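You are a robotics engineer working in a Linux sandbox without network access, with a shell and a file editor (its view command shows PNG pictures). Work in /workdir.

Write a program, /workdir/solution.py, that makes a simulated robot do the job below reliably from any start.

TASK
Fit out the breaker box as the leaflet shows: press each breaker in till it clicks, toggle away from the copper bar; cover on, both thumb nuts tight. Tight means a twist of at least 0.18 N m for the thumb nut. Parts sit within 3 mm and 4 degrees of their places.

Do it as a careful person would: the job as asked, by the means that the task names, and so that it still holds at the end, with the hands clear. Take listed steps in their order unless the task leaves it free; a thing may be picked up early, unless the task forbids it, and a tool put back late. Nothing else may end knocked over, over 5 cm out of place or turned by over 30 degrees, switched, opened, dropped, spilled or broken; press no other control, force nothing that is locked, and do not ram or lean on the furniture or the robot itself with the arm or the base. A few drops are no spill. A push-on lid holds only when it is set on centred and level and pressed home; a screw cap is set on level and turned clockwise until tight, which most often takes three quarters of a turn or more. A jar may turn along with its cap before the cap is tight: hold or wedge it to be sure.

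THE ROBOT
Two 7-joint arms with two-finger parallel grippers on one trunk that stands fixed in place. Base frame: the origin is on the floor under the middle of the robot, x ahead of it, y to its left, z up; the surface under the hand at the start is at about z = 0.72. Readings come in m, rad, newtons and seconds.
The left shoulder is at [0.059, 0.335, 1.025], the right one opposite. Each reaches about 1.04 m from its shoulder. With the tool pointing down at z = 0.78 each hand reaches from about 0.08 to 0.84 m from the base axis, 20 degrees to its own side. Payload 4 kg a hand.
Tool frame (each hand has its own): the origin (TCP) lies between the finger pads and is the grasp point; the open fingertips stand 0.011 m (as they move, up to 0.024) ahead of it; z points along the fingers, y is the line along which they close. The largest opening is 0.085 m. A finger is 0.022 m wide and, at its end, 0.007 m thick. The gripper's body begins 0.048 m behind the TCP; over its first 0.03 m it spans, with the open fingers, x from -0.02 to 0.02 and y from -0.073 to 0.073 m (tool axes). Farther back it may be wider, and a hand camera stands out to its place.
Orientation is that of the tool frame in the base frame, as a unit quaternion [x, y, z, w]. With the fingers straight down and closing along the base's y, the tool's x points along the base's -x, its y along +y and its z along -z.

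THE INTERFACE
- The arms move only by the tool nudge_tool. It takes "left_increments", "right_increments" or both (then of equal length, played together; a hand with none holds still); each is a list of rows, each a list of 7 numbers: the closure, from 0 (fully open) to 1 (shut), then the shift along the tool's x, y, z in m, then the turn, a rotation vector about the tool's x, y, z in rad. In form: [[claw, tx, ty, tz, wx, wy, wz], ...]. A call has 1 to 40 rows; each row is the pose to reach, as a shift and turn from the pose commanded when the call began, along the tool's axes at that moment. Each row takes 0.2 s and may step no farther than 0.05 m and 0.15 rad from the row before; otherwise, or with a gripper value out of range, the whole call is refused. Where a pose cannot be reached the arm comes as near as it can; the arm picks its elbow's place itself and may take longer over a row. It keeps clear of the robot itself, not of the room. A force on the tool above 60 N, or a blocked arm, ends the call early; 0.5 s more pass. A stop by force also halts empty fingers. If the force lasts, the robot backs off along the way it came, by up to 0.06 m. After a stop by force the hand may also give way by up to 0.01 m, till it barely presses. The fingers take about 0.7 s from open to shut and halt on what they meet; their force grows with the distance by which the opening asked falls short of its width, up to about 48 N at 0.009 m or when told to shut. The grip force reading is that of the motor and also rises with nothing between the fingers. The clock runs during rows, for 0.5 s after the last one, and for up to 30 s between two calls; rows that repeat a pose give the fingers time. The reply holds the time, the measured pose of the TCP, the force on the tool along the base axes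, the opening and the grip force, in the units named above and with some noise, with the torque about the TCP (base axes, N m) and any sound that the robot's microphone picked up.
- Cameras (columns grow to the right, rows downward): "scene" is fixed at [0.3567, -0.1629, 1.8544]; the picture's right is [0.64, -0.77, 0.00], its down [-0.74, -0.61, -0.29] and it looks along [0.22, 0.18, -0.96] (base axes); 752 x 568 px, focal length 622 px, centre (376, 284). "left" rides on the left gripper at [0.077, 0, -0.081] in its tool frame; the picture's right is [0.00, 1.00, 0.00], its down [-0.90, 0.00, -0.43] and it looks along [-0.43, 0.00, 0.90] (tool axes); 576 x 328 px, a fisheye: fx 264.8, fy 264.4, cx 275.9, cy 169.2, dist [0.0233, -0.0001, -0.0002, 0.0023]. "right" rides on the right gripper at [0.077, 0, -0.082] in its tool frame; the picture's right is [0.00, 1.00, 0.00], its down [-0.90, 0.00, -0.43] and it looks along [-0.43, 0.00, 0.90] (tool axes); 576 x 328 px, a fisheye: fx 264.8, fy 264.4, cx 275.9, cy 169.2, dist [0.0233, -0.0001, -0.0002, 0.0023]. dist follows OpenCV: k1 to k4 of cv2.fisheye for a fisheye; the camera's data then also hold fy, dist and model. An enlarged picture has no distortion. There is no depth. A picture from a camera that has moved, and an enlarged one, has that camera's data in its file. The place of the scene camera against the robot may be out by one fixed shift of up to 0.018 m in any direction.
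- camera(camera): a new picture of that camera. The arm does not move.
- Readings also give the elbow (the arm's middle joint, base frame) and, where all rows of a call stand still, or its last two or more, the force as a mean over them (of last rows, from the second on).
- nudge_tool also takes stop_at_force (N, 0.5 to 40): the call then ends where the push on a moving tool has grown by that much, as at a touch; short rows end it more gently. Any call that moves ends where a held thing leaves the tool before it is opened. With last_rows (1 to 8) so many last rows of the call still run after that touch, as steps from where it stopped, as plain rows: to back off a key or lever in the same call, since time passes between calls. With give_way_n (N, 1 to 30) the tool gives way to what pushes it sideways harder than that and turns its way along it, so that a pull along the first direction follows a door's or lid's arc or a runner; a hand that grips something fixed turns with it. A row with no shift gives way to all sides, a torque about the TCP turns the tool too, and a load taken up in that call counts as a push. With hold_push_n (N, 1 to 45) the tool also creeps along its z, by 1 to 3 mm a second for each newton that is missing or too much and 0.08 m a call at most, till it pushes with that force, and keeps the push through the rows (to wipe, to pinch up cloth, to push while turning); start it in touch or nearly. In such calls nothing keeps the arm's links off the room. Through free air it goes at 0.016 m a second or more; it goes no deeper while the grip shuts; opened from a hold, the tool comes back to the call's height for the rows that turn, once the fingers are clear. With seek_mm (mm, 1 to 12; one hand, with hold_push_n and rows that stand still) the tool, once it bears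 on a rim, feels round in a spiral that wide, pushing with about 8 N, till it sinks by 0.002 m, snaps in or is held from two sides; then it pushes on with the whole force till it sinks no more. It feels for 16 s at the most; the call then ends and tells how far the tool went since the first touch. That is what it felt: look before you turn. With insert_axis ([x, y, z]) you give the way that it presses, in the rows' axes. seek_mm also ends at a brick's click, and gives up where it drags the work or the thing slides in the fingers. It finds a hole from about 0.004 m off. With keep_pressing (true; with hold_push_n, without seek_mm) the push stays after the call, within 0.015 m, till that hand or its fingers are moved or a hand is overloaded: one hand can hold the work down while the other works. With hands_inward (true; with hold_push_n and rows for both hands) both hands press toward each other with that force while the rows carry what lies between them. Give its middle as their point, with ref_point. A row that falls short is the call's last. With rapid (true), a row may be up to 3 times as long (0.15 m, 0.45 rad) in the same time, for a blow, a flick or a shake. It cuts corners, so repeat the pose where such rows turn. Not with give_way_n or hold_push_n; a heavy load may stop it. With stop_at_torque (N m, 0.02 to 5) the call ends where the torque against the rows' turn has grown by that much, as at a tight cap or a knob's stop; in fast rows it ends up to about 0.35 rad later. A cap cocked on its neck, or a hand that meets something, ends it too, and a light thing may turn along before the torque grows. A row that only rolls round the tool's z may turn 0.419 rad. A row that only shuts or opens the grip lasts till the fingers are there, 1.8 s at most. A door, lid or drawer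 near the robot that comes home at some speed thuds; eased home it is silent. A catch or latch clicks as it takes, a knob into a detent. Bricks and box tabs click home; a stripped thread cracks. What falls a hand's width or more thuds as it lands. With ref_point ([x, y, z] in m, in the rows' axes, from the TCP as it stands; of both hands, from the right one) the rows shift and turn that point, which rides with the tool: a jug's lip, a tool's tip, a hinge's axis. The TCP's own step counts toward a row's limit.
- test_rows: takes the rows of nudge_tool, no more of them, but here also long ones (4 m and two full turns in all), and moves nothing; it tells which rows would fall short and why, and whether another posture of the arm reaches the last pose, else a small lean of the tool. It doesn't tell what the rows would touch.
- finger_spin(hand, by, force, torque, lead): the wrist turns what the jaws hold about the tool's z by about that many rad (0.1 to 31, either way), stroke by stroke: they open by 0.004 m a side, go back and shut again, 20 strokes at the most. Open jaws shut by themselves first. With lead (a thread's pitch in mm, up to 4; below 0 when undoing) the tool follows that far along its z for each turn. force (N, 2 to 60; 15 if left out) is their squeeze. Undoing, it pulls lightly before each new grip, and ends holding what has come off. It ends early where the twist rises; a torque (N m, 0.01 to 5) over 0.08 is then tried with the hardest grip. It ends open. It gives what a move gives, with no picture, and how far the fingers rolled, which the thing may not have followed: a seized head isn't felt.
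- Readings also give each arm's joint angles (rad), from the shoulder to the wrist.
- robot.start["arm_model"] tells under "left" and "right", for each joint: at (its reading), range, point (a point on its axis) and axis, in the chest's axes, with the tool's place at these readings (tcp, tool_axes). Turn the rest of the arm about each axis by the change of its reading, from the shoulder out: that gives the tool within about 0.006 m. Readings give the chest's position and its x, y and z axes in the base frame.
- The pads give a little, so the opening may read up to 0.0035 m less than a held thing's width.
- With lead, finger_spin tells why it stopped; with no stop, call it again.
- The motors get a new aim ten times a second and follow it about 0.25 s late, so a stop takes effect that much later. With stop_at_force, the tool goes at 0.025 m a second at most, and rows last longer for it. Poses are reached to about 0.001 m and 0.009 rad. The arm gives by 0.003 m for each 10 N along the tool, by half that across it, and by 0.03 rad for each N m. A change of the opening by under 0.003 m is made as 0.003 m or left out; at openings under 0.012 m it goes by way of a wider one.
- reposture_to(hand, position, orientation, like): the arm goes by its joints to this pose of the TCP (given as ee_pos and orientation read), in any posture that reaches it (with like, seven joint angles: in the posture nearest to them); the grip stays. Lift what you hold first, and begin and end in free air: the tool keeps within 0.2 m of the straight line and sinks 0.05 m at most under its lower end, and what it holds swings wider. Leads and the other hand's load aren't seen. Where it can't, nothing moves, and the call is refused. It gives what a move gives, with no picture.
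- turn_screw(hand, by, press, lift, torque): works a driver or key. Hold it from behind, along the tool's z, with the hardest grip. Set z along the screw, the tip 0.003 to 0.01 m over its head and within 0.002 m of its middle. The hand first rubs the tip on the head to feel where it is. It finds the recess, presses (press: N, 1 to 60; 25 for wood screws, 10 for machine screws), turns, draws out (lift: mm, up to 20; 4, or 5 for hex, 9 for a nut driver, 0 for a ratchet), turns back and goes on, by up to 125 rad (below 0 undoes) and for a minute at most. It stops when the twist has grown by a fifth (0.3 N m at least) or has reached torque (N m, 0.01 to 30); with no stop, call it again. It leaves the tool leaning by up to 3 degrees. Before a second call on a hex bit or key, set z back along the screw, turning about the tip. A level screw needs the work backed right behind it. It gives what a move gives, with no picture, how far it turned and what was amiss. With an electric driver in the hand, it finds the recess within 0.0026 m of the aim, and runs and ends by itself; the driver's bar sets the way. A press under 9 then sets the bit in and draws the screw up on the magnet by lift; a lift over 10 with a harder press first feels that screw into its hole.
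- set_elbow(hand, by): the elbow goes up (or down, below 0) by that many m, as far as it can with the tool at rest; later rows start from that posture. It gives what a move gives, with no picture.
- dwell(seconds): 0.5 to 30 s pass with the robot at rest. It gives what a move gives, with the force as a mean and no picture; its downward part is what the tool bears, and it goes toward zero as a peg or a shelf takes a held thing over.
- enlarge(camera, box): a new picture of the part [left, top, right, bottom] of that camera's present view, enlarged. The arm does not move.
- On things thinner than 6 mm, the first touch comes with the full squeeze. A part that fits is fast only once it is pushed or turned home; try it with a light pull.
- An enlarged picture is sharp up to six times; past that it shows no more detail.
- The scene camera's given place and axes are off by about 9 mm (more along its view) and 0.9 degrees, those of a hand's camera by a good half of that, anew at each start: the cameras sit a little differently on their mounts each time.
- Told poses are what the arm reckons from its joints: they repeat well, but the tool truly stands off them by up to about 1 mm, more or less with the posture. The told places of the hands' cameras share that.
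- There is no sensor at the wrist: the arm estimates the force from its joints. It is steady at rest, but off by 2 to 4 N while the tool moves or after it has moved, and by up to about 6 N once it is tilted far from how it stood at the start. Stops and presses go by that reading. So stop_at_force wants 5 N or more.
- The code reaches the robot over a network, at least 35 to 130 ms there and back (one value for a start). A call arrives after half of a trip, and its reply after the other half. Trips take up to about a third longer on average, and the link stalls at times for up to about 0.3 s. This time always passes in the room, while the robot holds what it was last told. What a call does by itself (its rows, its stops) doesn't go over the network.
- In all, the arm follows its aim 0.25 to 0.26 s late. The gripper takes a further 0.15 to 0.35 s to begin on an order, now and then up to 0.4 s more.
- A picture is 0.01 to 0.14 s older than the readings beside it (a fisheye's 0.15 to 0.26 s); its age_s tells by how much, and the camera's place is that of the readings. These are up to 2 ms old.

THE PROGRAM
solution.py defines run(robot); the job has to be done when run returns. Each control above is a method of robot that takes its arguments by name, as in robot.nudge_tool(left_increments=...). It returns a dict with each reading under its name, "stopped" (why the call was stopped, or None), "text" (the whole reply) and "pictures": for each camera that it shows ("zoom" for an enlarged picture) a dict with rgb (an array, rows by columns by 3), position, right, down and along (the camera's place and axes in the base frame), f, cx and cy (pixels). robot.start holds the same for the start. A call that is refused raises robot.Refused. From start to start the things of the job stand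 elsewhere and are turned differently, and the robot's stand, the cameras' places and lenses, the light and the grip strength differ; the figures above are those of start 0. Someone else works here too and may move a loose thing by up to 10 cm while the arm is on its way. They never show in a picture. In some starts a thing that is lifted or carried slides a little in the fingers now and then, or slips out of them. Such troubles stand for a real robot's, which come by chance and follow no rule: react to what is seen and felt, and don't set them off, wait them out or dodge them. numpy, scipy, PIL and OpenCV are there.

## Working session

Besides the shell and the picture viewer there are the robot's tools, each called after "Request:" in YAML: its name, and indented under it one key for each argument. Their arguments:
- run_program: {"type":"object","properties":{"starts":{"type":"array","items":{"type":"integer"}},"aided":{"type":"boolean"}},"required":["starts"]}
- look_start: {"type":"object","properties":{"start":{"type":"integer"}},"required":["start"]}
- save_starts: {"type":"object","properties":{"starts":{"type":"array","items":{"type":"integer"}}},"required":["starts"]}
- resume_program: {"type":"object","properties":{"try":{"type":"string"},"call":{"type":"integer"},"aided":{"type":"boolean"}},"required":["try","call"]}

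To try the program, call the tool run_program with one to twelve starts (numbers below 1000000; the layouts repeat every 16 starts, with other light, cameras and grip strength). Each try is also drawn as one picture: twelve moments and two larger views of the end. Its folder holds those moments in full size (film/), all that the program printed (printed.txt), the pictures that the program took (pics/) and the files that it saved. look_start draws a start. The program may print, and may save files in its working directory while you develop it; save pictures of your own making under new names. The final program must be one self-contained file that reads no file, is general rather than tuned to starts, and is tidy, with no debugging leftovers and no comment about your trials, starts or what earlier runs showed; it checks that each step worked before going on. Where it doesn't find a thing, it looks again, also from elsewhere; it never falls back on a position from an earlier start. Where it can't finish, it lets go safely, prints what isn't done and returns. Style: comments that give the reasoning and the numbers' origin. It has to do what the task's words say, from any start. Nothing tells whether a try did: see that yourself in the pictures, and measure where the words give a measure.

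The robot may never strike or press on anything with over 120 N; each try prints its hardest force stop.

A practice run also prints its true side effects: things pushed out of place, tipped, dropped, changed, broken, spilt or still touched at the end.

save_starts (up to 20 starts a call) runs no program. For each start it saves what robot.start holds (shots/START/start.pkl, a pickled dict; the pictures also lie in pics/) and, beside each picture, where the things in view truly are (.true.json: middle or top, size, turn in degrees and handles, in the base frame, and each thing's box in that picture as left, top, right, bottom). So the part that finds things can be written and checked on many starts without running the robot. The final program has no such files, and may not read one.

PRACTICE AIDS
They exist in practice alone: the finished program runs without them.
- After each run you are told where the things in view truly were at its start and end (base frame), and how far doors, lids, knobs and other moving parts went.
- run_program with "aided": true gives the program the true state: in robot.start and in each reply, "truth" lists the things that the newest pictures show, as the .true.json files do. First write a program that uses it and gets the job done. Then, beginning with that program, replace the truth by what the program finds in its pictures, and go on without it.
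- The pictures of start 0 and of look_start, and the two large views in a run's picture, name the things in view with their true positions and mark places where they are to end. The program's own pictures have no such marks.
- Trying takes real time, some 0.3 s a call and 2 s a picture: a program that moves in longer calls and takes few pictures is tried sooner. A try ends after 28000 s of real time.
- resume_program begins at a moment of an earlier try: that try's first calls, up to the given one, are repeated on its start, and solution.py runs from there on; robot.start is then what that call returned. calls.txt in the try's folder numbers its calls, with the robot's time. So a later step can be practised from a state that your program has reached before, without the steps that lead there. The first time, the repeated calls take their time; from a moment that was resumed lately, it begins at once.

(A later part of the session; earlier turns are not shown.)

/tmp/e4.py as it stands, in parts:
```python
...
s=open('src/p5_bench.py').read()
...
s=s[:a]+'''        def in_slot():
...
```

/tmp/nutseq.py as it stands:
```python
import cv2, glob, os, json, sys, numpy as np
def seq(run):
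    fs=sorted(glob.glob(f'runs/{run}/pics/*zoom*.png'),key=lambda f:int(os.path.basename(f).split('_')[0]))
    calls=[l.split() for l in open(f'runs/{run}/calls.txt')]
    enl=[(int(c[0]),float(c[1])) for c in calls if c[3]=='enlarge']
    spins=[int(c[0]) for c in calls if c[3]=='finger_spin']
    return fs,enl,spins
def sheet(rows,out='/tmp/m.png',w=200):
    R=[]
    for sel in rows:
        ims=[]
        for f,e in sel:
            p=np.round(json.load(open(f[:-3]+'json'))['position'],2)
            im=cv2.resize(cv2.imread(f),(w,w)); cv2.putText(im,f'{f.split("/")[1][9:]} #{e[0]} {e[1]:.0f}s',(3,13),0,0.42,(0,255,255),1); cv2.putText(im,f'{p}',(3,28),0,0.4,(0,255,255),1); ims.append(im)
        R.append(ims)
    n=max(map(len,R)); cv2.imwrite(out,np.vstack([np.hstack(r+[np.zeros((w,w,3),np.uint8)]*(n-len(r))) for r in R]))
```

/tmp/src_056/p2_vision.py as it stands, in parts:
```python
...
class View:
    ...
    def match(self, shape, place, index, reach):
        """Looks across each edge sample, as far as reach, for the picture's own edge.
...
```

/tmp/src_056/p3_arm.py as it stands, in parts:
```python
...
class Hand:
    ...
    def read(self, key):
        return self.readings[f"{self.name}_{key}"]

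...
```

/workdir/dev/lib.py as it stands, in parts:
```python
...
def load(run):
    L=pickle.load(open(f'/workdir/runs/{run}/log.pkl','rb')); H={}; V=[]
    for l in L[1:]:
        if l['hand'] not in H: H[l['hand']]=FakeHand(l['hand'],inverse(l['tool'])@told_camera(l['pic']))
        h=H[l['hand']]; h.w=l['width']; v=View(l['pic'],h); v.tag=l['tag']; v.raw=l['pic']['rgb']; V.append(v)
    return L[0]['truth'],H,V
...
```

View /tmp/m.png

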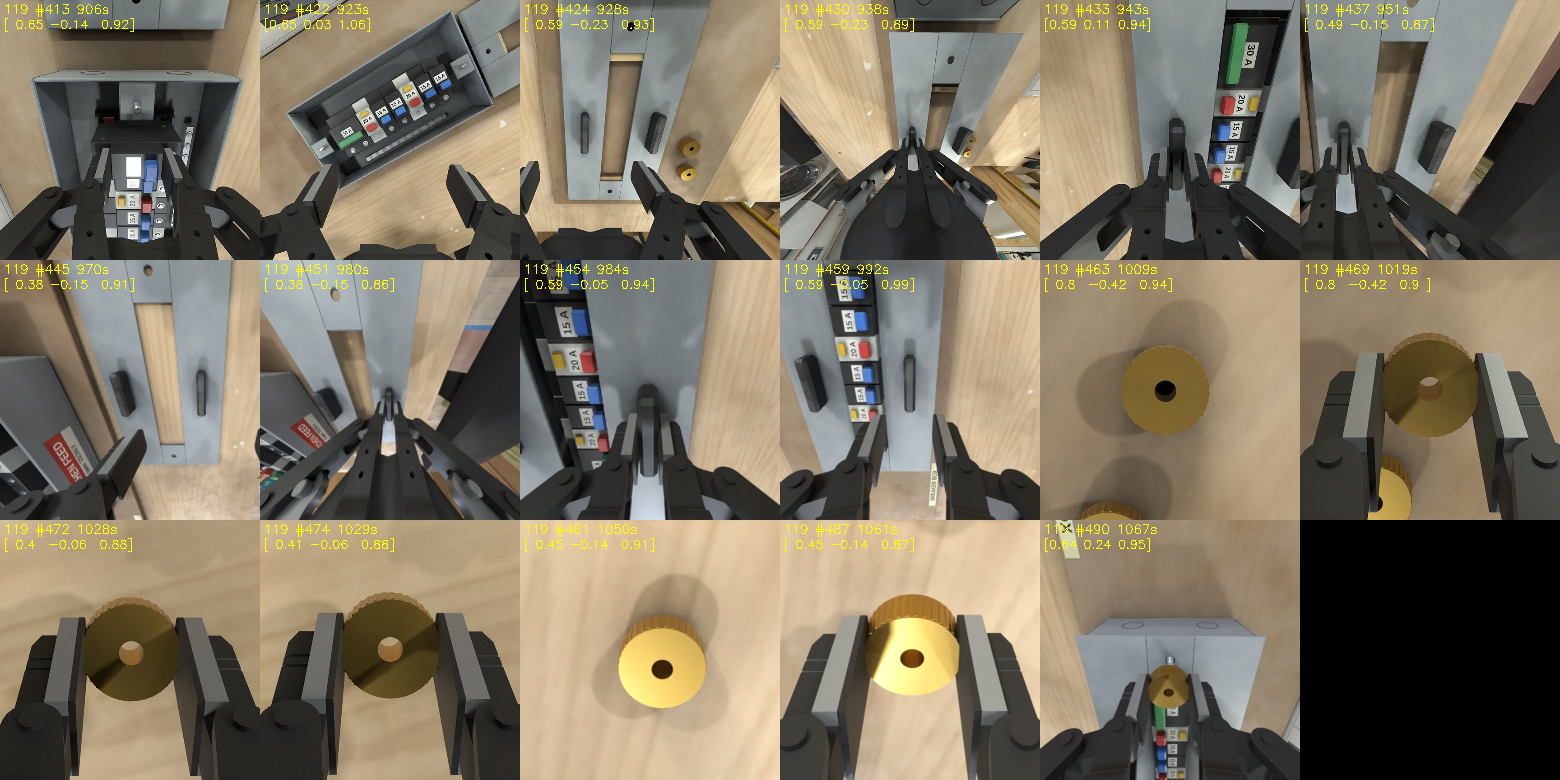

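```bash
cd /workdir; cat dev/hooks.py | head -150; cat dev/off.py
```

```text
# ======== development hooks (not part of the final program)
import pickle, time, sys, traceback
np.set_printoptions(precision=1, suppress=True, linewidth=200)
_LOG, _TXT = [], open('log.txt', 'w')
_S = {'job': None, 'rd': {}}
def _say(*a):
    print(f"{_S['rd'].get('time_s', 0):7.1f}", *a, file=_TXT, flush=True)
def _v(T): 
    v = to_vector(T); return np.r_[v[:3] * 1e3, v[3:] / DEG]
_call = Hand.call
def _call2(self, control, **kw):
    _S['rd'] = self.readings
    r = _call(self, control, **kw)
    _S['n'] = _S.get('n', 0) + 1
    q = np.array(self.read('joint angles'))
    if np.any(q < JOINT_LOW - 0.2) or np.any(q > JOINT_HIGH + 0.2) or q[1] < 0.1: _say(f"#{_S['n']} POSTURE", self.name, q.round(2).tolist(), self.tool[:3, 3] * 1e3)
    if _S['n'] > _S.get('limit', 1300): raise SystemError('too long')
    if control == 'enlarge':
        job = _S['job']; pic = dict(r['pictures']['zoom'])
        pic['jpg'] = cv2.imencode('.png', pic.pop('rgb'))[1]
        who = [f.name for f in traceback.extract_stack()[-6:-1]]
        _LOG.append(dict(pic=pic, hand=self.name, lens=self.lens, mount=self.mount, balance=self.balance, width=self.read('grip_width'), who=who, n=_S['n'],
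                         hold=self.hold, load=self.load and self.load.kind.name, truth=r.get('truth'), widths=[k.slots for k in ROW[:job.fitted]], extra=(job.fitted > 7, [-1, 1][:max(job.fitted - 8, 0)]),
                         things=[(_name(t), t.pose) for t in job.things()]))
        _say(f"#{_S['n']} pic {len(_LOG)-1}", self.name[0], who[-2], who[-3])
    else:
        opts = {k: v for k, v in kw.items() if 'increments' not in k and k not in ('hand', 'position', 'orientation', 'like')}
        if opts or r.get('stopped') or r.get('heard') or control != 'nudge_tool':
            extra = {k: r[k] for k in ('heard', 'fingers rolled', 'strokes') if k in r}
            _say(f"#{_S['n']}", control[:6], self.name[0], opts, 'p', self.tool[:3, 3] * 1e3, 'F', np.array(self.read('wrist_force')), 'w', round(self.read('grip_width') * 1e3, 1), extra or '', (r.get('stopped') or '').replace('the force on the tool changed by as much as was asked','TOUCH').replace('stopped in ','').split(';')[0])
    return r
Hand.call = _call2
def _wrap(cls, name, before=None, after=None):
    f = getattr(cls, name)
    def g(self, *a, **k):
        s = before(self, *a, **k) if before else None
        try: r = f(self, *a, **k)
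        except Trouble as t:
            if not getattr(t, 'said', 0): _say('TROUBLE in', name, t.args, t.where is not None and t.where * 1e3); t.said = 1
            raise
        if after: after(self, s, r, *a, **k)
        return r
    setattr(cls, name, g)
_merit = merit
def merit(*a, **k):
    r = _merit(*a, **k); _S.setdefault('m', []).append(round(float(r[0]), 2)); return r
_fit = fit
def fit(*a, **k):
    r = _fit(*a, **k); _S.setdefault('f', []).append(round(float(r[1]), 2)); _S['last'] = r[0]; return r
def _clr(): _S['m'] = []; _S['f'] = []
def _tilt(T): return round(float(np.degrees(np.arccos(np.clip(T[2, 2], -1, 1)))))
_wrap(Job, 'grip', lambda s, h, t, g: _say('PICK', h.name, t.kind.name, t.middle * 1e3, 'tilt', _tilt(t.pose), 'width', g.width, 'final', g.final, 'ODD' * (g not in GRASPS[t.kind]), 'fwd', g.tool[:3, 2], 'tooltilt', 180 - _tilt(t.pose @ g.tool)))
_wrap(Job, 'confirm', lambda s, t, v: (_clr(), t.pose)[1], lambda s, p, r, t, v: _say(' confirm', t.kind.name, r, _S['m'][0], len(_S['m']), _S['m'][-2:], _v(inverse(p) @ t.pose)))
_wrap(Job, 'check_hold', lambda s, h, v=None: _clr(), lambda s, p, r, h, v=None: _say(' hold', r, _S['f'][0], max(_S['f']), len(_S['f']), _v(h.hold @ h.grasp.tool)))
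_wrap(Job, 'find_on_stud', lambda s, *a: _clr(), lambda s, p, r, seat: _say(' ON STUD', _S['m'], _v(inverse(s.box.pose @ seat) @ r)))
_isf = Job.is_fast
def _isf2(hand):
    r = _isf(hand); _say(' FAST', r); return r
Job.is_fast = staticmethod(_isf2)
_wrap(Job, 'check_box', lambda s, v: (_clr(), s.box.pose)[1], lambda s, p, r, v: _say(' box', r, _S['f'][0] if _S['f'] else 0, max(_S['f'], default=0), len(_S['f']), _v(inverse(p) @ s.box.pose)[[0, 1, 2, 5]]))
_wrap(Job, 'tune_camera', lambda s, h: _clr(), lambda s, p, r, h: _say('TUNE', h.name, _v(h.mount), _S['f'][-3:], s.box.pose[:3, 3] * 1e3, round(heading(s.box.pose) / DEG, 2), h.balance * 100))
_wrap(Job, 'find_fixtures', lambda s, v: _clr(), lambda s, p, r, v: _say('FIXTURES', _S['f'][:6], len(_S['f']), [_v(inverse(s.box.pose) @ t.pose)[[0, 1, 5]] for t in s.fixed[1:]]))
_wrap(Job, 'update', None, lambda s, p, r, v, **k: _say('STOCK', k or '', [(t.kind.name[:3], (t.middle * 1e3).round().astype(int).tolist(), _tilt(t.pose)) for t in s.loose], 'missing', [k.name for k in set(KIT) if s.missing(k)]))
_wrap(Job, 'unwind', lambda s, h: _say('UNWIND', h.name, h.tool[:3, 3] * 1e3, h.read('joint angles')))
_wrap(Job, 'lower', None, lambda s, p, r, h, place, *a, **k: _say(' lower ->', round(r * 1e3, 1), 'in box', _v(inverse(s.box.pose) @ h.load.pose)))
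_wrap(Job, 'drag', lambda s, h, t, tool, way: _say('DRAG', h.name, t.kind.name, t.middle * 1e3, way[0] * 1e3, way[-1] * 1e3, 'tooltilt', 180 - _tilt(tool), round(time.process_time(), 1)))
_wrap(Job, 'wind_back', None, lambda s, p, r, h, top: _say('WIND', h.name, round(heading(r) / DEG), h.read('joint angles'), h.tool[:2, 0] * 100))
for _n in ('set_aside', 'fit_breaker', 'put_cover_on', 'start_nut', 'tighten', 'make_room', 'take_stock', 'free_hands', 'put_down'):
    _wrap(Job, _n, lambda s, *a, _n=_n, **k: _say(_n.upper(), round(time.process_time(), 1)))
[_wrap(Job, _n) for _n in ('move', 'aim', 'lift', 'mind_load')]
_KINDS = {k.name: k for k in (DOUBLE, GROUND_FAULT, SINGLE, NUT_KIND, COVER_KIND, BOX_KIND)}
def _name(t): return t.kind.name if t.kind else {BOARD: 'board', LEAFLET: 'leaflet', WALL: 'wall'}[t.shape]
def _snap(job, tag=''):
    st = dict(table=job.table, left=len(job.steps), wanted=[k.name for k in KIT[job.fitted:]], n=_S['n'],
              fixed=[(_name(t), t.pose) for t in job.fixed], loose=[(_name(t), t.pose) for t in job.loose], readings=dict(job.hands[0].readings),
              hands=[dict(mount=h.mount, balance=h.balance, commanded=h.commanded, opening=h.opening, hold=h.hold, load=h.load and (h.load.kind.name, GRASPS[h.load.kind].index(h.grasp))) for h in job.hands])
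    st['readings'].pop('truth', None)
    _S.setdefault('snaps', {})[_S['n']] = st
    _say('SNAP', _S['n'], tag)
def _restore(robot, run, n):
    D = pickle.load(open(f'/workdir/runs/{run}/snaps.pkl', 'rb')); st = D[n]
    class R:
        start = D['start']
        def __getattr__(s, k): return getattr(robot, k)
    job = Job(R()); job.table = st['table']
    job.steps = job.steps[-st.get('left', len(st['wanted'])):]; st['fixed'] = st['fixed'][:3]
    mk = lambda n, p: Thing(_KINDS.get(n), p, {'board': BOARD, 'leaflet': LEAFLET}.get(n))
    job.fixed, job.loose = [mk(*a) for a in st['fixed']], [mk(*a) for a in st['loose']]
    job.box, job.board = job.fixed[:2]; job.fixed.append(Thing(None, job.board.pose, WALL)); job.note(10 - len(st['wanted'])); job.hands[0].readings.update(st['readings']); _S['n'] = n; _S['start'] = D['start']
    for h, d in zip(job.hands, st['hands']):
        ld = d.pop('load'); h.__dict__.update(d)
        if ld: h.load = Thing(_KINDS[ld[0]], h.tool @ h.hold); h.grasp = GRASPS[h.load.kind][ld[1]]
    return job
[_wrap(Job, _n, lambda s, *a: _snap(s, s.steps[0][0])) for _n in ('fit_breaker', 'put_cover_on', 'fit_nut')]
def _go_on(robot, run, n):
    job = _restore(robot, run, n)
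    while job.steps and job.insist(job.steps[0][1]): job.steps.pop(0)
    job.finish(); print('left', len(job.steps))
_wrap(Job, 'fetch', None, lambda s, p, r, *a: _snap(s, 'fetched'))
_init = Job.__init__
def _init2(self, robot): _S['job'] = self; _S['start'] = robot.start; _init(self, robot)
Job.__init__ = _init2
_run = run
def run(robot):
    try: globals().get('_test', _run)(robot)
    except Exception: _say(traceback.format_exc()); raise
    finally:
        _say('END cpu', time.process_time()); pickle.dump(_LOG, open('log.pkl', 'wb')); pickle.dump({**_S.get('snaps', {}), 'start': _S.get('start')}, open('snaps.pkl', 'wb'))
# offline: the whole dev build, without a robot
import os, pickle
os.chdir('/tmp')
_src=''.join(open(f'/workdir/src/{f}').read() for f in sorted(os.listdir('/workdir/src')) if f.endswith('.py'))+open('/workdir/dev/hooks.py').read()
exec(compile(_src,'sol','exec'))
class NoRobot:
    class Refused(Exception): pass
def offjob(run,n): return _restore(NoRobot(),run,n)
```

```bash
cd /workdir; cat src/p2_vision.py; sed -n 156,212p src/p1_shapes.py
```

```text
# ---------------------------------------------------------------------------- seeing

def told_camera(picture):
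    axes = np.array([picture["right"], picture["down"], picture["along"]]).T
    return pose(picture["position"], Rotation.from_matrix(axes).as_matrix())


class View:
    """A hand camera's picture, with the way from points to its pixels and back."""

    # Brightness, red against blue, green against both. Colour counts for more than
    # brightness, as a shadow's edge has none.
    CHANNELS = np.float32([[1 / 3, 1 / 3, 1 / 3], [0.9, 0, -0.9], [-0.5, 1, -0.5]])

    def __init__(self, picture, hand):
        self.hand, self.told = hand, told_camera(picture)
        self.tool = self.told @ inverse(hand.lens)
        self.focal = np.array([picture["f"], picture.get("fy", picture["f"])])
        self.centre = np.array([picture["cx"], picture["cy"]]) - 0.5
        self.distortion = picture.get("dist")
        self.rgb = cv2.GaussianBlur(np.float32(picture["rgb"]), (0, 0), 0.7)
        self.size = np.array(self.rgb.shape[1::-1])
        self.gripper = gripper_shape(round(hand.read("grip_width") / MM))
        self.tints = {}

    @cached_property
    def unblocked(self):
        """The pixels that show the room, and neither the hand nor the picture's rim."""
        grid = np.stack(np.meshgrid(*(np.linspace(0, n - 1, n // 4) for n in self.size)), axis=-1)
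        free = self.shows(self.camera[:3, 3] + 0.3 * self.rays(grid.reshape(-1, 2)))
        free = np.uint8(free.reshape(grid.shape[:2]))
        return cv2.resize(free, self.size, interpolation=cv2.INTER_NEAREST) > 0

    @property
    def camera(self):
        return self.told @ self.hand.mount

    def bend(self, angle):
        return angle * np.polyval(np.r_[self.distortion[::-1], 1], angle ** 2)

    def pixels(self, local):
        """Pixels of points in the camera's frame."""
        across, depth = local[..., :2], local[..., 2:]
        if self.distortion is None:
            return across / np.maximum(depth, 1e-4) * self.focal + self.centre
        angle = np.arctan2(np.linalg.norm(across, axis=-1, keepdims=True), depth)
        return unit(across) * self.bend(angle) * self.focal + self.centre

    def project(self, points):
        return self.pixels(apply(inverse(self.camera), points))

    def rays(self, pixels):
        across = (np.asarray(pixels) - self.centre) / self.focal
        radius = np.linalg.norm(across, axis=-1, keepdims=True)
        if self.distortion is None:
            angle = np.arctan(radius)
        else:
            table = np.linspace(0, 1.5, 200)
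            angle = np.interp(radius, self.bend(table), table)
        return np.concatenate([unit(across) * np.sin(angle), np.cos(angle)], -1) @ self.camera[:3, :3].T

    def framed(self, points):
        """Whether the points lie in the picture; the fisheye's ends 60 degrees off its axis."""
        local = apply(inverse(self.camera), points)
        pixels = self.pixels(local)
        return (np.all((pixels > 3) & (pixels < self.size - 4), axis=-1)
                & (unit(local)[..., 2] > 0.52))

    def shows(self, points, others=()):
        """Whether the points lie in the picture and behind neither the hand nor a thing."""
        eye, seen = self.camera[:3, 3], self.framed(points)
        for shape, place, margin in [(self.gripper, self.tool, 1.0 * MM),
                                     *((thing.shape, thing.pose, 0.0) for thing in others)]:
            back = inverse(place)
            seen[seen] = ~shape.hides(apply(back, eye), apply(back, points[seen]), margin)
        return seen

    def behind(self, points, level):
        """Where the lines of sight through the points come down to a level."""
        eye = self.camera[:3, 3]
        return eye + (points - eye) * (eye[2] - level) / (eye[2] - points[:, 2:])

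    def sample(self, image, pixels):
        flat = np.float32(pixels).reshape(len(pixels), -1, 2)
        values = cv2.remap(image, flat, None, cv2.INTER_LINEAR, borderMode=cv2.BORDER_REPLICATE)
        return values.reshape(pixels.shape[:-1] + image.shape[2:])

    def visible_edges(self, shape, place, others):
        """The indices of the shape's edge samples that this view should show."""
        eye = apply(inverse(place), self.camera[:3, 3])
        sight = unit(eye - shape.points)
        first, second = (np.sum(normal * sight, axis=1) for normal in shape.normals)
        sharp = np.sum(shape.normals[0] * shape.normals[1], axis=1) < 0.6
        # A crease shows if a face beside it does, a round surface only at its outline.
        shown = (first * second <= 0) | (sharp & (np.minimum(first, second) > 0.15))
        shown &= np.abs(np.sum(shape.tangents * sight, axis=1)) < 0.95
        index = np.flatnonzero(shown)
        index = index[~shape.hides(eye, shape.points[index])]
        points = apply(place, shape.points[index])
        return index[self.framed(points) if others is None else self.shows(points, others)]

    def match(self, shape, place, index, reach):
        """Looks across each edge sample, as far as reach, for the picture's own edge.

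        Gives the samples in the camera's frame, the direction looked in, the distance
        found along it, that distance's standard error, how clear the edge is (0 to 1),
        and how surely it should show: one with the thing itself behind it often doesn't.
        """
        relative = inverse(self.camera) @ place
        local = apply(relative, shape.points[index])
        tangents = shape.tangents[index] @ relative[:3, :3].T
        across = unit(np.cross(tangents, local))
        pixels = self.pixels(local)
        along = unit(self.pixels(local + 1e-4 * tangents) - pixels)
        normal = along[:, ::-1] * [1, -1]
        scale = np.sum((self.pixels(local + 1e-4 * across) - pixels) * normal, axis=1) / 1e-4
        normal, scale = normal * np.sign(scale)[:, None], np.abs(scale)
        span = np.maximum(reach * scale, 2.0)
        stride = np.maximum(span / 14, 0.75)[:, None]
        offsets = np.arange(-16, 17) * stride
        grid = (pixels[:, None, None] + offsets[:, :, None, None] * normal[:, None, None]
                + np.array([-1.5, 0, 1.5])[:, None] * along[:, None, None])
        profile = self.sample(self.rgb, grid).mean(axis=2) @ self.CHANNELS.T
        change = profile[:, 2:] - profile[:, :-2]
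        strength = np.linalg.norm(change, axis=2)
        middle, left, right = strength[:, 1:-1], strength[:, :-2], strength[:, 2:]
        # Contrast is taken against the local brightness, so black on dark grey counts too.
        contrast = middle / (profile[:, 2:-2, 0] + 40)
        clear = np.clip((contrast - 0.025) / 0.1, 0, None) ** 0.5
        nearness = np.exp(-0.7 * (offsets[:, 2:-2] / span[:, None]) ** 2)
        merit = clear * nearness * ((middle >= left) & (middle > right)
                                    & (np.abs(offsets[:, 2:-2]) <= span[:, None]))
        best = np.arange(len(index)), merit.argmax(axis=1)
        fraction = 0.5 * (right - left)[best] / np.maximum((2 * middle - left - right)[best], 1e-3)
        found = offsets[:, 2:-2][best] + np.clip(fraction, -0.5, 0.5) * stride[:, 0]
        # Half a pixel, and 0.3 mm for the model and for the arm's own reckoning.
        error = np.hypot(0.5 / scale, 0.3 * MM)
        eye = apply(inverse(place), self.camera[:3, 3])
        inner = shape.hides(eye, 2 * shape.points[index] - eye)
        return (local, across, found / scale, error, np.minimum(clear[best], 1) * (merit[best] > 0),
                np.where(inner, 0.3, 1.0))


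def robust_step(table, reach, stiffness, total):
    """One round of least squares, which lets go of edges that don't go with the rest.

    Each row of the table holds an edge sample's derivatives, then what match found.
    Gives the step, and the share of the samples that bear it out.
    """
    jacobian, (distance, error, clear, due) = table[:, :-4], table[:, -4:].T
    step = np.zeros(len(total))
    for softness in (0.9, 0.45, 0.3, 0.3):
        excess = (distance - jacobian @ step) / np.maximum(1.5 * error, softness * reach)
        # Samples along one edge share their errors, so each counts for a fifth.
        weighted = jacobian.T * clear / (5 * error ** 2 * (1 + excess ** 2) ** 2)
        step = np.linalg.solve(weighted @ jacobian + stiffness, weighted @ distance - stiffness @ total)
    return step, np.average(clear * (np.abs(distance - jacobian @ step) < 2 * error), weights=due)


def moved(place, step, pivot):
    """A pose shifted, and turned about a point of its own, along the base's axes."""
    centre = shift(*apply(place, pivot))
    return centre @ from_vector(step) @ inverse(centre) @ place


def fit(shape, place, views, leeway, reaches, others=(), axes=np.eye(3)):
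    """Moves a shape till its edges lie on those in the views.

    leeway: how far (one sigma) it may lie off the given place, along and about the
    axes. reaches: how far to look for the edges, round by round, in mm.
    Gives the pose and the share of the visible edges that the pictures bear out.
    """
    frame = np.kron(np.eye(2), axes)
    stiffness, total, support = frame @ np.diag(1 / np.square(leeway)) @ frame.T, np.zeros(6), 0.0
    for reach in np.array(reaches) * MM:
        shown = [(view, view.visible_edges(shape, place, others)) for view in views]
        shown = [(view, index) for view, index in shown if len(index) >= 8]
        if not shown:
            return place, 0.0
        parts = []
        for view, index in shown:
            local, across, *rest = view.match(shape, place, index, reach)
            lever = apply(view.camera, local) - apply(place, shape.middle)
            across = across @ view.camera[:3, :3].T
            parts.append(np.column_stack([across, np.cross(lever, across), *rest]))
        step, support = robust_step(np.vstack(parts), reach, stiffness, total)
        place, total = moved(place, step, shape.middle), total + step
    return place, support


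def calibrate(hand, views, box, reaches, leeway):
    """Fits how the camera sits on its mount, and with it the box's pose.

    The pads fix the camera's place. The box, level and seen from several sides, fixes
    its turn. The mount is off by some 5 mm and 0.5 degrees.
    """
    stiffness = np.diag(1 / np.square(np.r_[[6 * MM] * 3, [0.6 * DEG] * 3, leeway]))
    total = np.zeros(6)
    for reach in np.array(reaches) * MM:
        parts = []
        for view, on_box in product(views, (False, True) if box is not None else (False,)):
            shape, place = (BOX, box) if on_box else (PADS, view.tool)
            index = view.visible_edges(shape, place, () if on_box else None)
            if len(index) >= 8:
                local, across, *rest = view.match(shape, place, index, reach)
                way = across @ view.camera[:3, :3].T * on_box
                lever = apply(view.camera, local) - apply(place, shape.middle)
                parts.append(np.column_stack([-across, -np.cross(local, across),
                                              way, np.cross(lever, way), *rest]))
        if not parts:
            return box, 0.0
        table = np.vstack(parts)
        step, support = robust_step(table, reach, stiffness, np.r_[to_vector(hand.mount), total])
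        hand.mount, total = hand.mount @ from_vector(step[:6]), total + step[6:]
        if box is not None:
            box = moved(box, step[6:], BOX.middle)
    return box, support
def box_shape(widths=(), covered=False, nuts=()):
    """The box with breakers of these widths in it, perhaps the cover, and nuts on these sides.

    x along the slots from left to right, y toward the copper bar, z up from its base.
    The cover has 1.5 mm of play on the studs, so its edges tell nothing of the box.
    """
    taken = sum(widths)
    breakers = [solid + slot_seat(sum(widths[:k]), slots)
                for k, slots in enumerate(widths) for solid in breaker_solids(slots)]
    bar = [block(((taken - 4) * PITCH - 0.2, 101.8), (23.3, 35.9), (SEAT, 19.8))] if taken < 8 else []
    return Shape(mirrored([block((-149.9, 149.9), (77.2, 79.9), (0, BOX_TOP))], 1)
                 + mirrored([block((147.2, 149.9), (-79.9, 79.9), (0, BOX_TOP)),
                             block((116, 147.2), (-13.6, 13.6), (63.3, 65.3))], 0) + bar + breakers,
                 plain=mirrored([block((-104, 104), (38, 43.5), (0, 26))], 1)
                 + mirrored([cylinder(3, (65, STUD_TOP), STUD_X, count=8)], 0)
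                 + [block((-150, 150), (-80, 80), (0, 2)), block((-104, 104), (-38, 38), (0, SEAT))]
                 + [solid + (0, 0, BOX_TOP) for solid in COVER_SOLIDS if covered]
                 + [cylinder(14, (NUT_SEAT, NUT_SEAT + THREAD + NUT_TOP), side * STUD_X) for side in nuts],
                 spacing=5)


BOX = box_shape()
UNDER_TABS = Shape(plain=mirrored([block((114, 150), (-15.6, 15.6), (0, BOX_TOP))], 0))     # with 2 mm to spare


def fingertip(opening):
    """How far the tips stand ahead of the TCP: each finger swings on a link of 57.15 mm."""
    return (np.sqrt(57.15 ** 2 - (opening / MM / 2 - 5.44) ** 2) - 32.4) * MM


@lru_cache(maxsize=None)
def gripper_shape(millimetres):
    """The fingers at an opening, and the palm, in the tool frame."""
    y, tip = millimetres / 2, fingertip(millimetres * MM) / MM
    finger = [block((-11, 11), (y, y + 7.5), (tip - 37.5, tip)),
              block((-7.5, 7.5), (y + 7.5, y + 12.5), (tip - 44, tip - 6)),
              np.vstack([block((-19.5, 19.5), (y + 2, y + 28), (tip - 44,)),
                         block((-19.5, 19.5), (5, 67), (-92, -76))])]
    return Shape(plain=mirrored(finger, 1) + [block((-20, 20), (-41, 41), (-100, -48))], spacing=7)


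# What lies behind the palm: its housing, the camera with its bracket, and the wrist.
WRIST = Shape(plain=[cylinder(38, (-100, -140), count=12), block((-54, -28), (-15, 15), (-118, -82)),
                     block((60, 105), (-20, 20), (-120, -75)), block((0, 86), (-50, 50), (-165, -134)),
                     cylinder(55, (-140, -360), count=12)], spacing=18)

# The open pads' outlines as the hand's own camera sees them.
PADS = Shape(plain=[block((-20, 20), (-41, 41), (-100, -60))], spacing=1, lines=mirrored(
    [[(-11, 42.6, -24), (-11, 42.6, 3)], [(-4, 42.6, 10.9), (4, 42.6, 10.9)],
     [(9.5, 43.5, 9.4), (9.5, 48.5, 9.4)], [(11, 49.05, 0), (11, 49.05, 5)]], 1))

# The board that the kit lies on, and the leaflet that leans behind it, each from the table up.
BOARD = Shape([block((-480, 480), (-160, 160), (0, 12))], spacing=12)
LEAFLET = Shape([[(x, y, z) for x in (-210, 210) for y, z in ((0, 0), (135, 265), (190, 0))]], spacing=12)
# In the board's frame: the table top, and the stud wall that its far right corner is cut out for.
TABLE_TOP = block((-620, 590), (-460, 360), (0,)) * MM
WALL = Shape(plain=[block((460, 900), (170, 500), (0, 900))], spacing=100)
```

```bash
cd /workdir; python3 - <<'E'
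import sys; sys.path.insert(0,'/tmp')
from nutseq import *
for run in ('056_start116','056_start118'):
    fs,enl,sp=seq(run)
    J=[json.load(open(f[:-3]+'json')) for f in fs]
    print(run,len(fs))
    print(' | '.join(f"{k}:{e[1]:.0f}s {np.round(np.array(j['position'])*100).astype(int).tolist()}{'W' if j['f']<620 else ''}".replace(' ','').replace('s[',' [') for k,(j,e) in enumerate(zip(J,enl)) if k>15))
print(J[20])
E
```

```text
056_start116 153
16:82 [31,44,102]W | 17:85 [52,44,102]W | 18:88 [78,44,102]W | 19:93 [36,28,101]W | 20:95 [52,31,102]W | 21:98 [78,31,102]W | 22:103 [31,18,102]W | 23:106 [52,18,102]W | 24:110 [78,18,102]W | 25:114 [31,5,102]W | 26:116 [52,5,102]W | 27:121 [78,5,102]W | 28:129 [31,-8,102]W | 29:132 [52,-8,102]W | 30:136 [78,-8,102]W | 31:140 [31,-21,102]W | 32:143 [52,-21,102]W | 33:147 [78,-21,102]W | 34:151 [36,-31,101]W | 35:154 [52,-34,102]W | 36:157 [78,-34,102]W | 37:161 [31,-47,102]W | 38:164 [52,-47,102]W | 39:166 [73,-44,101]W | 40:190 [46,54,84]W | 41:199 [47,53,80]W | 42:208 [39,-7,89]W | 43:219 [33,-13,95] | 44:228 [33,-13,91]W | 45:236 [59,18,98]W | 46:239 [59,18,92]W | 47:268 [33,24,82]W | 48:278 [35,25,78]W | 49:289 [41,-21,89]W | 50:309 [44,-24,96] | 51:325 [39,-19,104]W | 52:328 [53,-7,97]W | 53:335 [42,-25,96] | 54:344 [42,-25,91]W | 55:348 [60,-1,98]W | 56:352 [59,-1,92]W | 57:376 [56,33,85] | 58:385 [55,31,81]W | 59:393 [40,-6,93]W | 60:404 [33,-12,96] | 61:413 [33,-13,91]W | 62:421 [59,12,99]W | 63:452 [59,12,100]W | 64:460 [39,-15,90]W | 65:468 [59,3,104]W | 66:470 [48,-12,97]W | 67:477 [38,-15,96] | 68:486 [39,-15,91]W | 69:492 [59,12,98]W | 70:501 [33,-1,91]W | 71:519 [44,10,96] | 72:528 [44,11,91]W | 73:533 [60,-3,99]W | 74:537 [60,-4,91]W | 75:570 [67,32,94] | 76:579 [66,34,90]W | 77:586 [38,-13,78]W | 78:596 [38,-9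,96] | 79:605 [39,-9,91]W | 80:609 [60,-6,98]W | 81:641 [60,-6,100]W | 82:645 [31,-7,90]W | 83:654 [59,3,104]W | 84:657 [48,-12,97]W | 85:666 [46,-7,96] | 86:675 [46,-7,91]W | 87:678 [59,10,99]W | 88:682 [59,9,92]W | 89:700 [83,29,92]W | 90:710 [83,29,87]W | 91:716 [41,-9,85]W | 92:738 [50,-24,84] | 93:747 [49,-23,81]W | 94:754 [41,-4,93]W | 95:772 [44,-6,96] | 96:782 [44,-7,91]W | 97:788 [60,-8,99]W | 98:793 [31,11,91]W | 99:811 [46,11,96] | 100:820 [46,11,91]W | 101:826 [60,7,98]W | 102:829 [59,7,92]W | 103:853 [68,45,91]W | 104:863 [68,45,87]W | 105:870 [44,-18,85]W | 106:889 [50,-24,84] | 107:898 [49,-23,81]W | 108:905 [41,8,93]W | 109:917 [33,16,96] | 110:926 [33,16,91]W | 111:930 [60,4,98]W | 112:934 [59,4,92]W | 113:957 [83,36,92]W | 114:967 [83,35,87]W | 115:973 [39,-18,85]W | 116:991 [38,3,84] | 117:1000 [39,2,80]W | 118:1005 [41,8,93]W | 119:1015 [33,16,96] | 120:1024 [33,16,91]W | 121:1028 [60,2,99]W | 122:1032 [59,2,92]W | 123:1049 [60,3,106]W | 124:1053 [54,-23,93]W | 125:1063 [55,-23,89]W | 126:1067 [55,11,94]W | 127:1074 [54,11,99]W | 128:1083 [72,-23,94] | 129:1093 [72,-22,90] | 130:1097 [37,-6,88] | 131:1118 [36,-15,91] | 132:1129 [46,-5,91] | 133:1139 [45,-5,87] | 134:1142 [60,24,95]W | 135:1146 [60,24,94]W | 136:1165 [60,16,101]W | 137:1167 [58,3,96]W | 138:1169 [63,9,95] | 139:1376 [59,16,101]W | 140:1380 [70,20,98]W | 141:1388 [78,10,94] | 142:1397 [79,10,90] | 143:1406 [35,-1,88] | 144:1427 [45,3,91] | 145:1436 [45,3,87] | 146:1440 [60,-2,95]W | 147:1445 [52,-12,94]W | 148:1464 [60,-10,101]W | 149:1466 [52,0,96]W | 150:1468 [60,-2,96] | 151:1673 [60,-10,101]W | 152:1676 [70,-18,96]W
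056_start118 113
16:69 [63,-53,106]W | 17:109 [47,46,84]W | 18:113 [46,34,100] | 19:116 [57,42,96] | 20:119 [46,34,104]W | 21:122 [59,44,99]W | 22:129 [38,48,83]W | 23:139 [38,46,79]W | 24:147 [39,-10,93]W | 25:158 [33,-16,95] | 26:168 [33,-16,91]W | 27:176 [60,8,99]W | 28:180 [59,8,92]W | 29:204 [52,50,82]W | 30:213 [52,48,78]W | 31:224 [41,3,89]W | 32:243 [44,6,96] | 33:252 [44,6,91]W | 34:257 [60,-11,98]W | 35:261 [59,-11,92]W | 36:293 [64,50,82]W | 37:302 [65,49,78]W | 38:314 [41,3,89]W | 39:332 [44,7,96] | 40:341 [44,7,91]W | 41:346 [60,-13,99]W | 42:350 [59,-14,92]W | 43:377 [39,28,83]W | 44:386 [40,26,79]W | 45:391 [41,-25,89]W | 46:411 [44,-28,95] | 47:420 [44,-28,91]W | 48:425 [59,-16,98]W | 49:456 [60,-16,100]W | 50:462 [44,6,90]W | 51:472 [60,-7,104]W | 52:474 [67,11,97]W | 53:488 [44,6,95] | 54:498 [44,7,91]W | 55:502 [60,-16,98]W | 56:506 [59,-16,92]W | 57:536 [79,1,93] | 58:546 [80,1,89]W | 59:554 [31,13,86]W | 60:568 [51,13,84]W | 61:577 [49,13,80]W | 62:585 [41,3,89]W | 63:603 [44,7,96] | 64:612 [44,7,91]W | 65:617 [60,-19,98]W | 66:621 [60,-19,92]W | 67:650 [75,14,93] | 68:660 [75,15,89]W | 69:669 [34,13,87]W | 70:684 [51,13,84]W | 71:694 [49,13,80]W | 72:701 [41,3,89]W | 73:719 [44,7,96] | 74:729 [44,6,91]W | 75:734 [60,-21,98]W | 76:738 [59,-21,92]W | 77:766 [83,15,93] | 78:775 [84,15,89]W | 79:783 [34,13,87]W | 80:797 [51,13,84]W | 81:807 [49,13,80]W | 82:814 [41,3,89]W | 83:833 [44,6,96] | 84:843 [44,7,91]W | 85:848 [60,-23,98]W | 86:851 [60,-24,92]W | 87:868 [60,-7,105]W | 88:875 [65,-33,93]W | 89:885 [65,-33,89]W | 90:889 [65,1,94]W | 91:896 [65,1,99]W | 92:908 [79,-26,92] | 93:918 [79,-26,88] | 94:922 [66,10,95]W | 95:926 [60,14,94]W | 96:945 [59,6,101]W | 97:948 [64,-6,96]W | 98:950 [66,2,96] | 99:1158 [59,6,101]W | 100:1160 [64,-6,96]W | 101:1171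 [78,-50,94] | 102:1182 [78,-52,90] | 103:1191 [35,15,87] | 104:1207 [45,17,91] | 105:1217 [45,17,87] | 106:1222 [59,-12,95]W | 107:1227 [67,-21,94]W | 108:1246 [59,-20,101]W | 109:1249 [61,-32,96]W | 110:1252 [60,-27,95] | 111:1459 [60,-20,101]W | 112:1463 [61,-32,96]W
{'position': [0.4608, 0.3375, 1.0396], 'right': [1.0, 0.0023, 0.0012], 'down': [0.002, -0.9831, 0.1831], 'along': [0.0015, -0.1831, -0.9831], 'f': 357.7, 'cx': 278.1, 'cy': 309.5, 'age_s': 0.181}
```

```bash
cd /workdir; python3 - <<'E'
import sys; sys.path.insert(0,'/tmp')
from nutseq import *
a=seq('056_start116'); b=seq('056_start118')
g=lambda s,ks:[(s[0][k],s[1][k]) for k in ks]
sheet([g(a,[62,69,80,97]),g(b,[41,48,55,65])],w=460)
E
```

```text
(no output)
```

View /tmp/m.png

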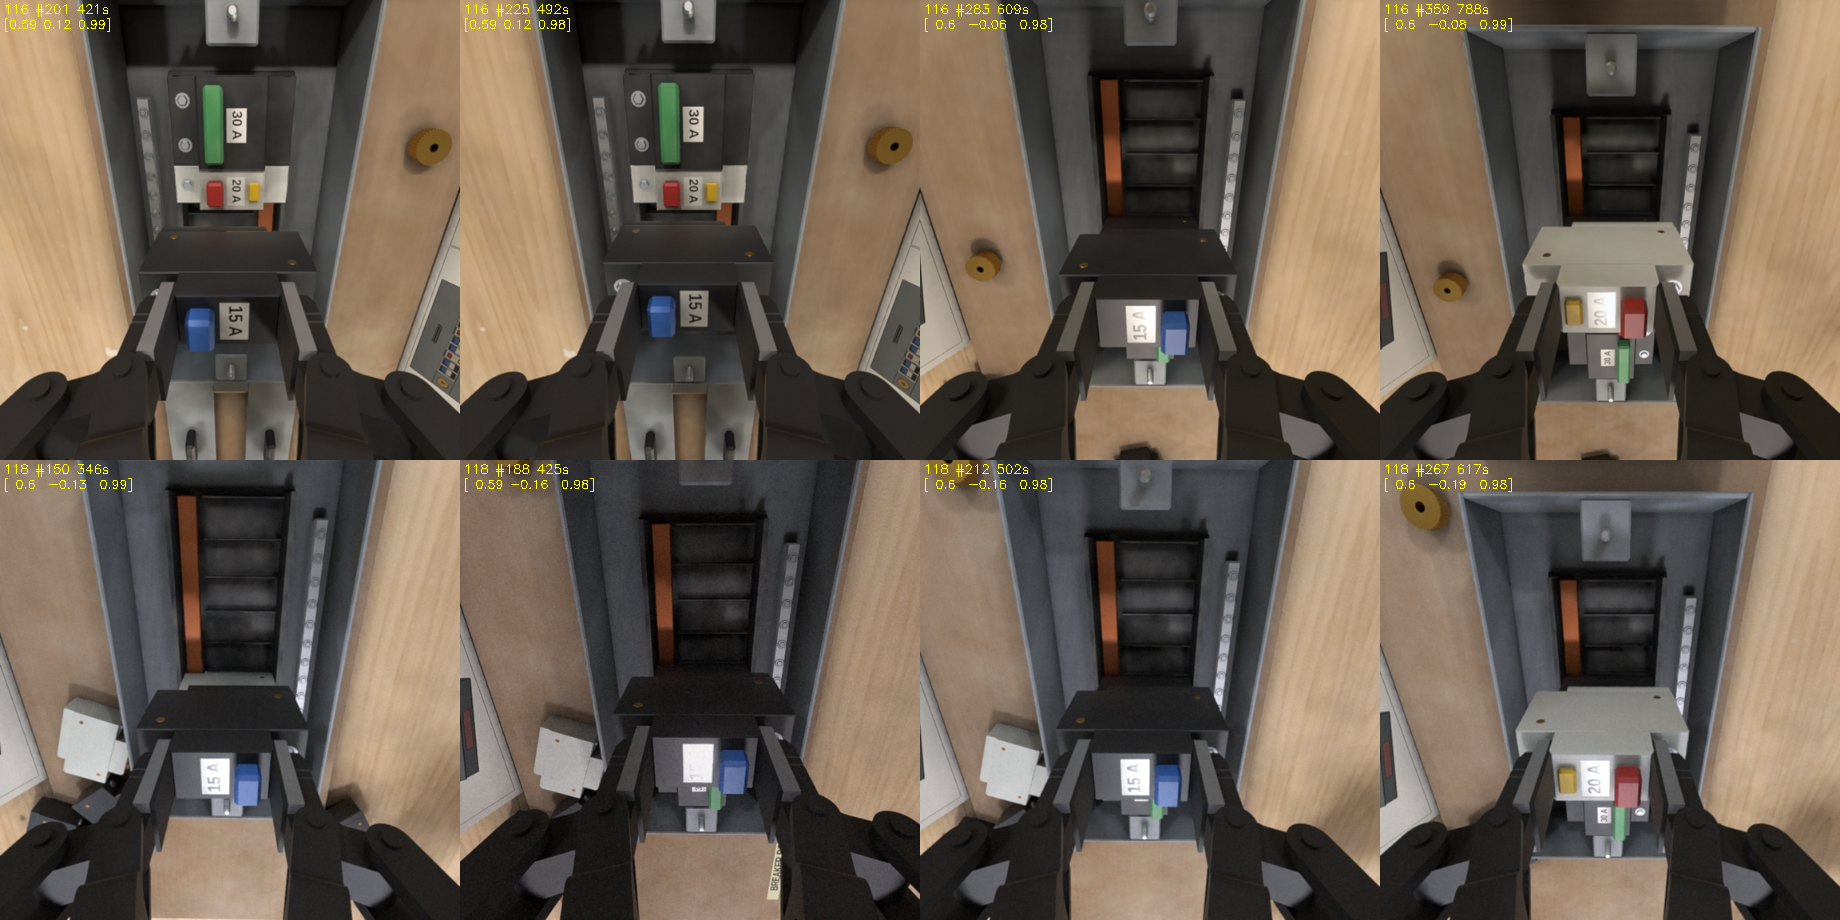

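```bash
cd /workdir; ls runs/*/log.txt | wc -l; python3 - <<'E'
import glob,re,numpy as np
S=[]
for f in sorted(glob.glob('runs/0[3-5]*/log.txt')):
    L=open(f).read().split('\n')
    for i,l in enumerate(L):
        m=re.match(r'\s*([\d.]+)\s+box (True|False) ([\d.]+) ([\d.]+) (\d+) (.*)',l)
        if m and int(m[5])>0:
            who=next((x for x in L[i::-1] if ' pic ' in x),'').split()[-2:]
            S.append((f[5:-8],float(m[1]),m[2],float(m[3]),float(m[4]),int(m[5]),who,m[6]))
print(len(S))
from collections import defaultdict
G=defaultdict(list)
for s in S: G[' '.join(s[6])].append(s[3])
for k,v in G.items(): print(k,len(v),np.percentile(v,[0,1,5,25,50,90]).round(2))
for s in S:
    if s[3]<0.6: print(s)
E
```

```text
87
1051
look_at look_round 274 [0.04 0.15 0.59 0.78 0.84 0.91]
look_at take_stock 44 [0.08 0.08 0.16 0.74 0.79 0.86]
aim g 543 [0.1  0.69 0.79 0.87 0.91 0.97]
look_at sweep 128 [0.   0.01 0.05 0.77 0.84 0.97]
look_at put_cover_on 35 [0.25 0.41 0.79 0.88 0.9  0.92]
<lambda> put_cover_on 27 [0.77 0.77 0.78 0.81 0.84 0.89]
('033_start105', 3589.0, 'False', 0.04, 0.68, 848, ['look_at', 'look_round'], '[0. 0. 0. 0.]')
('033_start105', 3629.7, 'False', 0.08, 0.68, 848, ['look_at', 'take_stock'], '[0. 0. 0. 0.]')
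('033_start105', 3689.5, 'False', 0.06, 0.18, 848, ['look_at', 'sweep'], '[0. 0. 0. 0.]')
('033_start105', 3783.1, 'False', 0.01, 0.18, 848, ['look_at', 'sweep'], '[0. 0. 0. 0.]')
('033_start105', 3872.7, 'False', 0.05, 0.22, 848, ['look_at', 'sweep'], '[0. 0. 0. 0.]')
('033_start105', 3934.7, 'False', 0.06, 0.21, 848, ['look_at', 'sweep'], '[0. 0. 0. 0.]')
('033_start105', 4025.5, 'False', 0.0, 0.16, 848, ['look_at', 'sweep'], '[0. 0. 0. 0.]')
('033_start105', 4113.8, 'False', 0.02, 0.21, 848, ['look_at', 'sweep'], '[0. 0. 0. 0.]')
('033_start105', 4161.0, 'False', 0.09, 0.32, 848, ['look_at', 'look_round'], '[0. 0. 0. 0.]')
('033_start105', 4202.5, 'False', 0.08, 0.34, 848, ['look_at', 'take_stock'], '[0. 0. 0. 0.]')
('033_start105', 4265.6, 'False', 0.07, 0.77, 848, ['look_at', 'look_round'], '[0. 0. 0. 0.]')
('033_start105', 4303.9, 'False', 0.09, 0.77, 848, ['look_at', 'take_stock'], '[0. 0. 0. 0.]')
('033_start105', 4375.1, 'False', 0.07, 0.18, 848, ['look_at', 'sweep'], '[0. 0. 0. 0.]')
('033_start105', 4468.9, 'False', 0.02, 0.13, 848, ['look_at', 'sweep'], '[0. 0. 0. 0.]')
('033_start105', 4560.6, 'False', 0.03, 0.21, 848, ['look_at', 'sweep'], '[0. 0. 0. 0.]')
('033_start105', 4623.9, 'False', 0.06, 0.17, 848, ['look_at', 'sweep'], '[0. 0. 0. 0.]')
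('033_start105', 4718.1, 'False', 0.01, 0.19, 848, ['look_at', 'sweep'], '[0. 0. 0. 0.]')
('033_start105', 4808.4, 'False', 0.05, 0.12, 848, ['look_at', 'sweep'], '[0. 0. 0. 0.]')
('033_start105', 4868.0, 'False', 0.1, 0.26, 848, ['aim', 'g'], '[0. 0. 0. 0.]')
('033_start110', 2696.9, 'False', 0.54, 0.55, 848, ['look_at', 'look_round'], '[-0.  0.  0.  0.]')
('033_start110', 2732.6, 'False', 0.54, 0.54, 848, ['look_at', 'take_stock'], '[-0.  0.  0.  0.]')
('037_start48', 838.8, 'False', 0.25, 0.25, 848, ['look_at', 'look_round'], '[0. 0. 0. 0.]')
('037_start48', 881.1, 'False', 0.28, 0.28, 848, ['look_at', 'look_round'], '[0. 0. 0. 0.]')
('037_start48', 949.7, 'False', 0.27, 0.27, 848, ['look_at', 'look_round'], '[0. 0. 0. 0.]')
('037_start48', 984.7, 'False', 0.27, 0.27, 848, ['look_at', 'look_round'], '[0. 0. 0. 0.]')
('038_start48', 841.0, 'False', 0.23, 0.23, 848, ['look_at', 'look_round'], '[ 0. -0.  0. -0.]')
('038_start48', 882.8, 'False', 0.22, 0.22, 848, ['look_at', 'look_round'], '[ 0. -0.  0. -0.]')
('038_start48', 975.8, 'False', 0.25, 0.51, 848, ['look_at', 'look_round'], '[-0.  0.  0.  0.]')
('038_start48', 1035.3, 'False', 0.26, 0.93, 848, ['look_at', 'look_round'], '[ 0.  0.  0. -0.]')
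('038_start48', 1096.5, 'True', 0.17, 0.84, 13, ['look_at', 'look_round'], '[-21.3 -23.2  -0.    0.5]')
('038_start48', 1104.4, 'True', 0.25, 0.93, 24, ['look_at', 'put_cover_on'], '[21.9 23.1  0.  -0.7]')
('055_start99', 249.7, 'True', 0.58, 0.69, 5, ['look_at', 'look_round'], '[-3.1  3.1 -0.   0.2]')
```

Request:
save_starts:
  starts: [116,118]

```text
shots/116: start.pkl, pics/000_scene.true.json, pics/000_right.true.json, pics/000_left.true.json
shots/118: start.pkl, pics/000_scene.true.json, pics/000_right.true.json, pics/000_left.true.json
```

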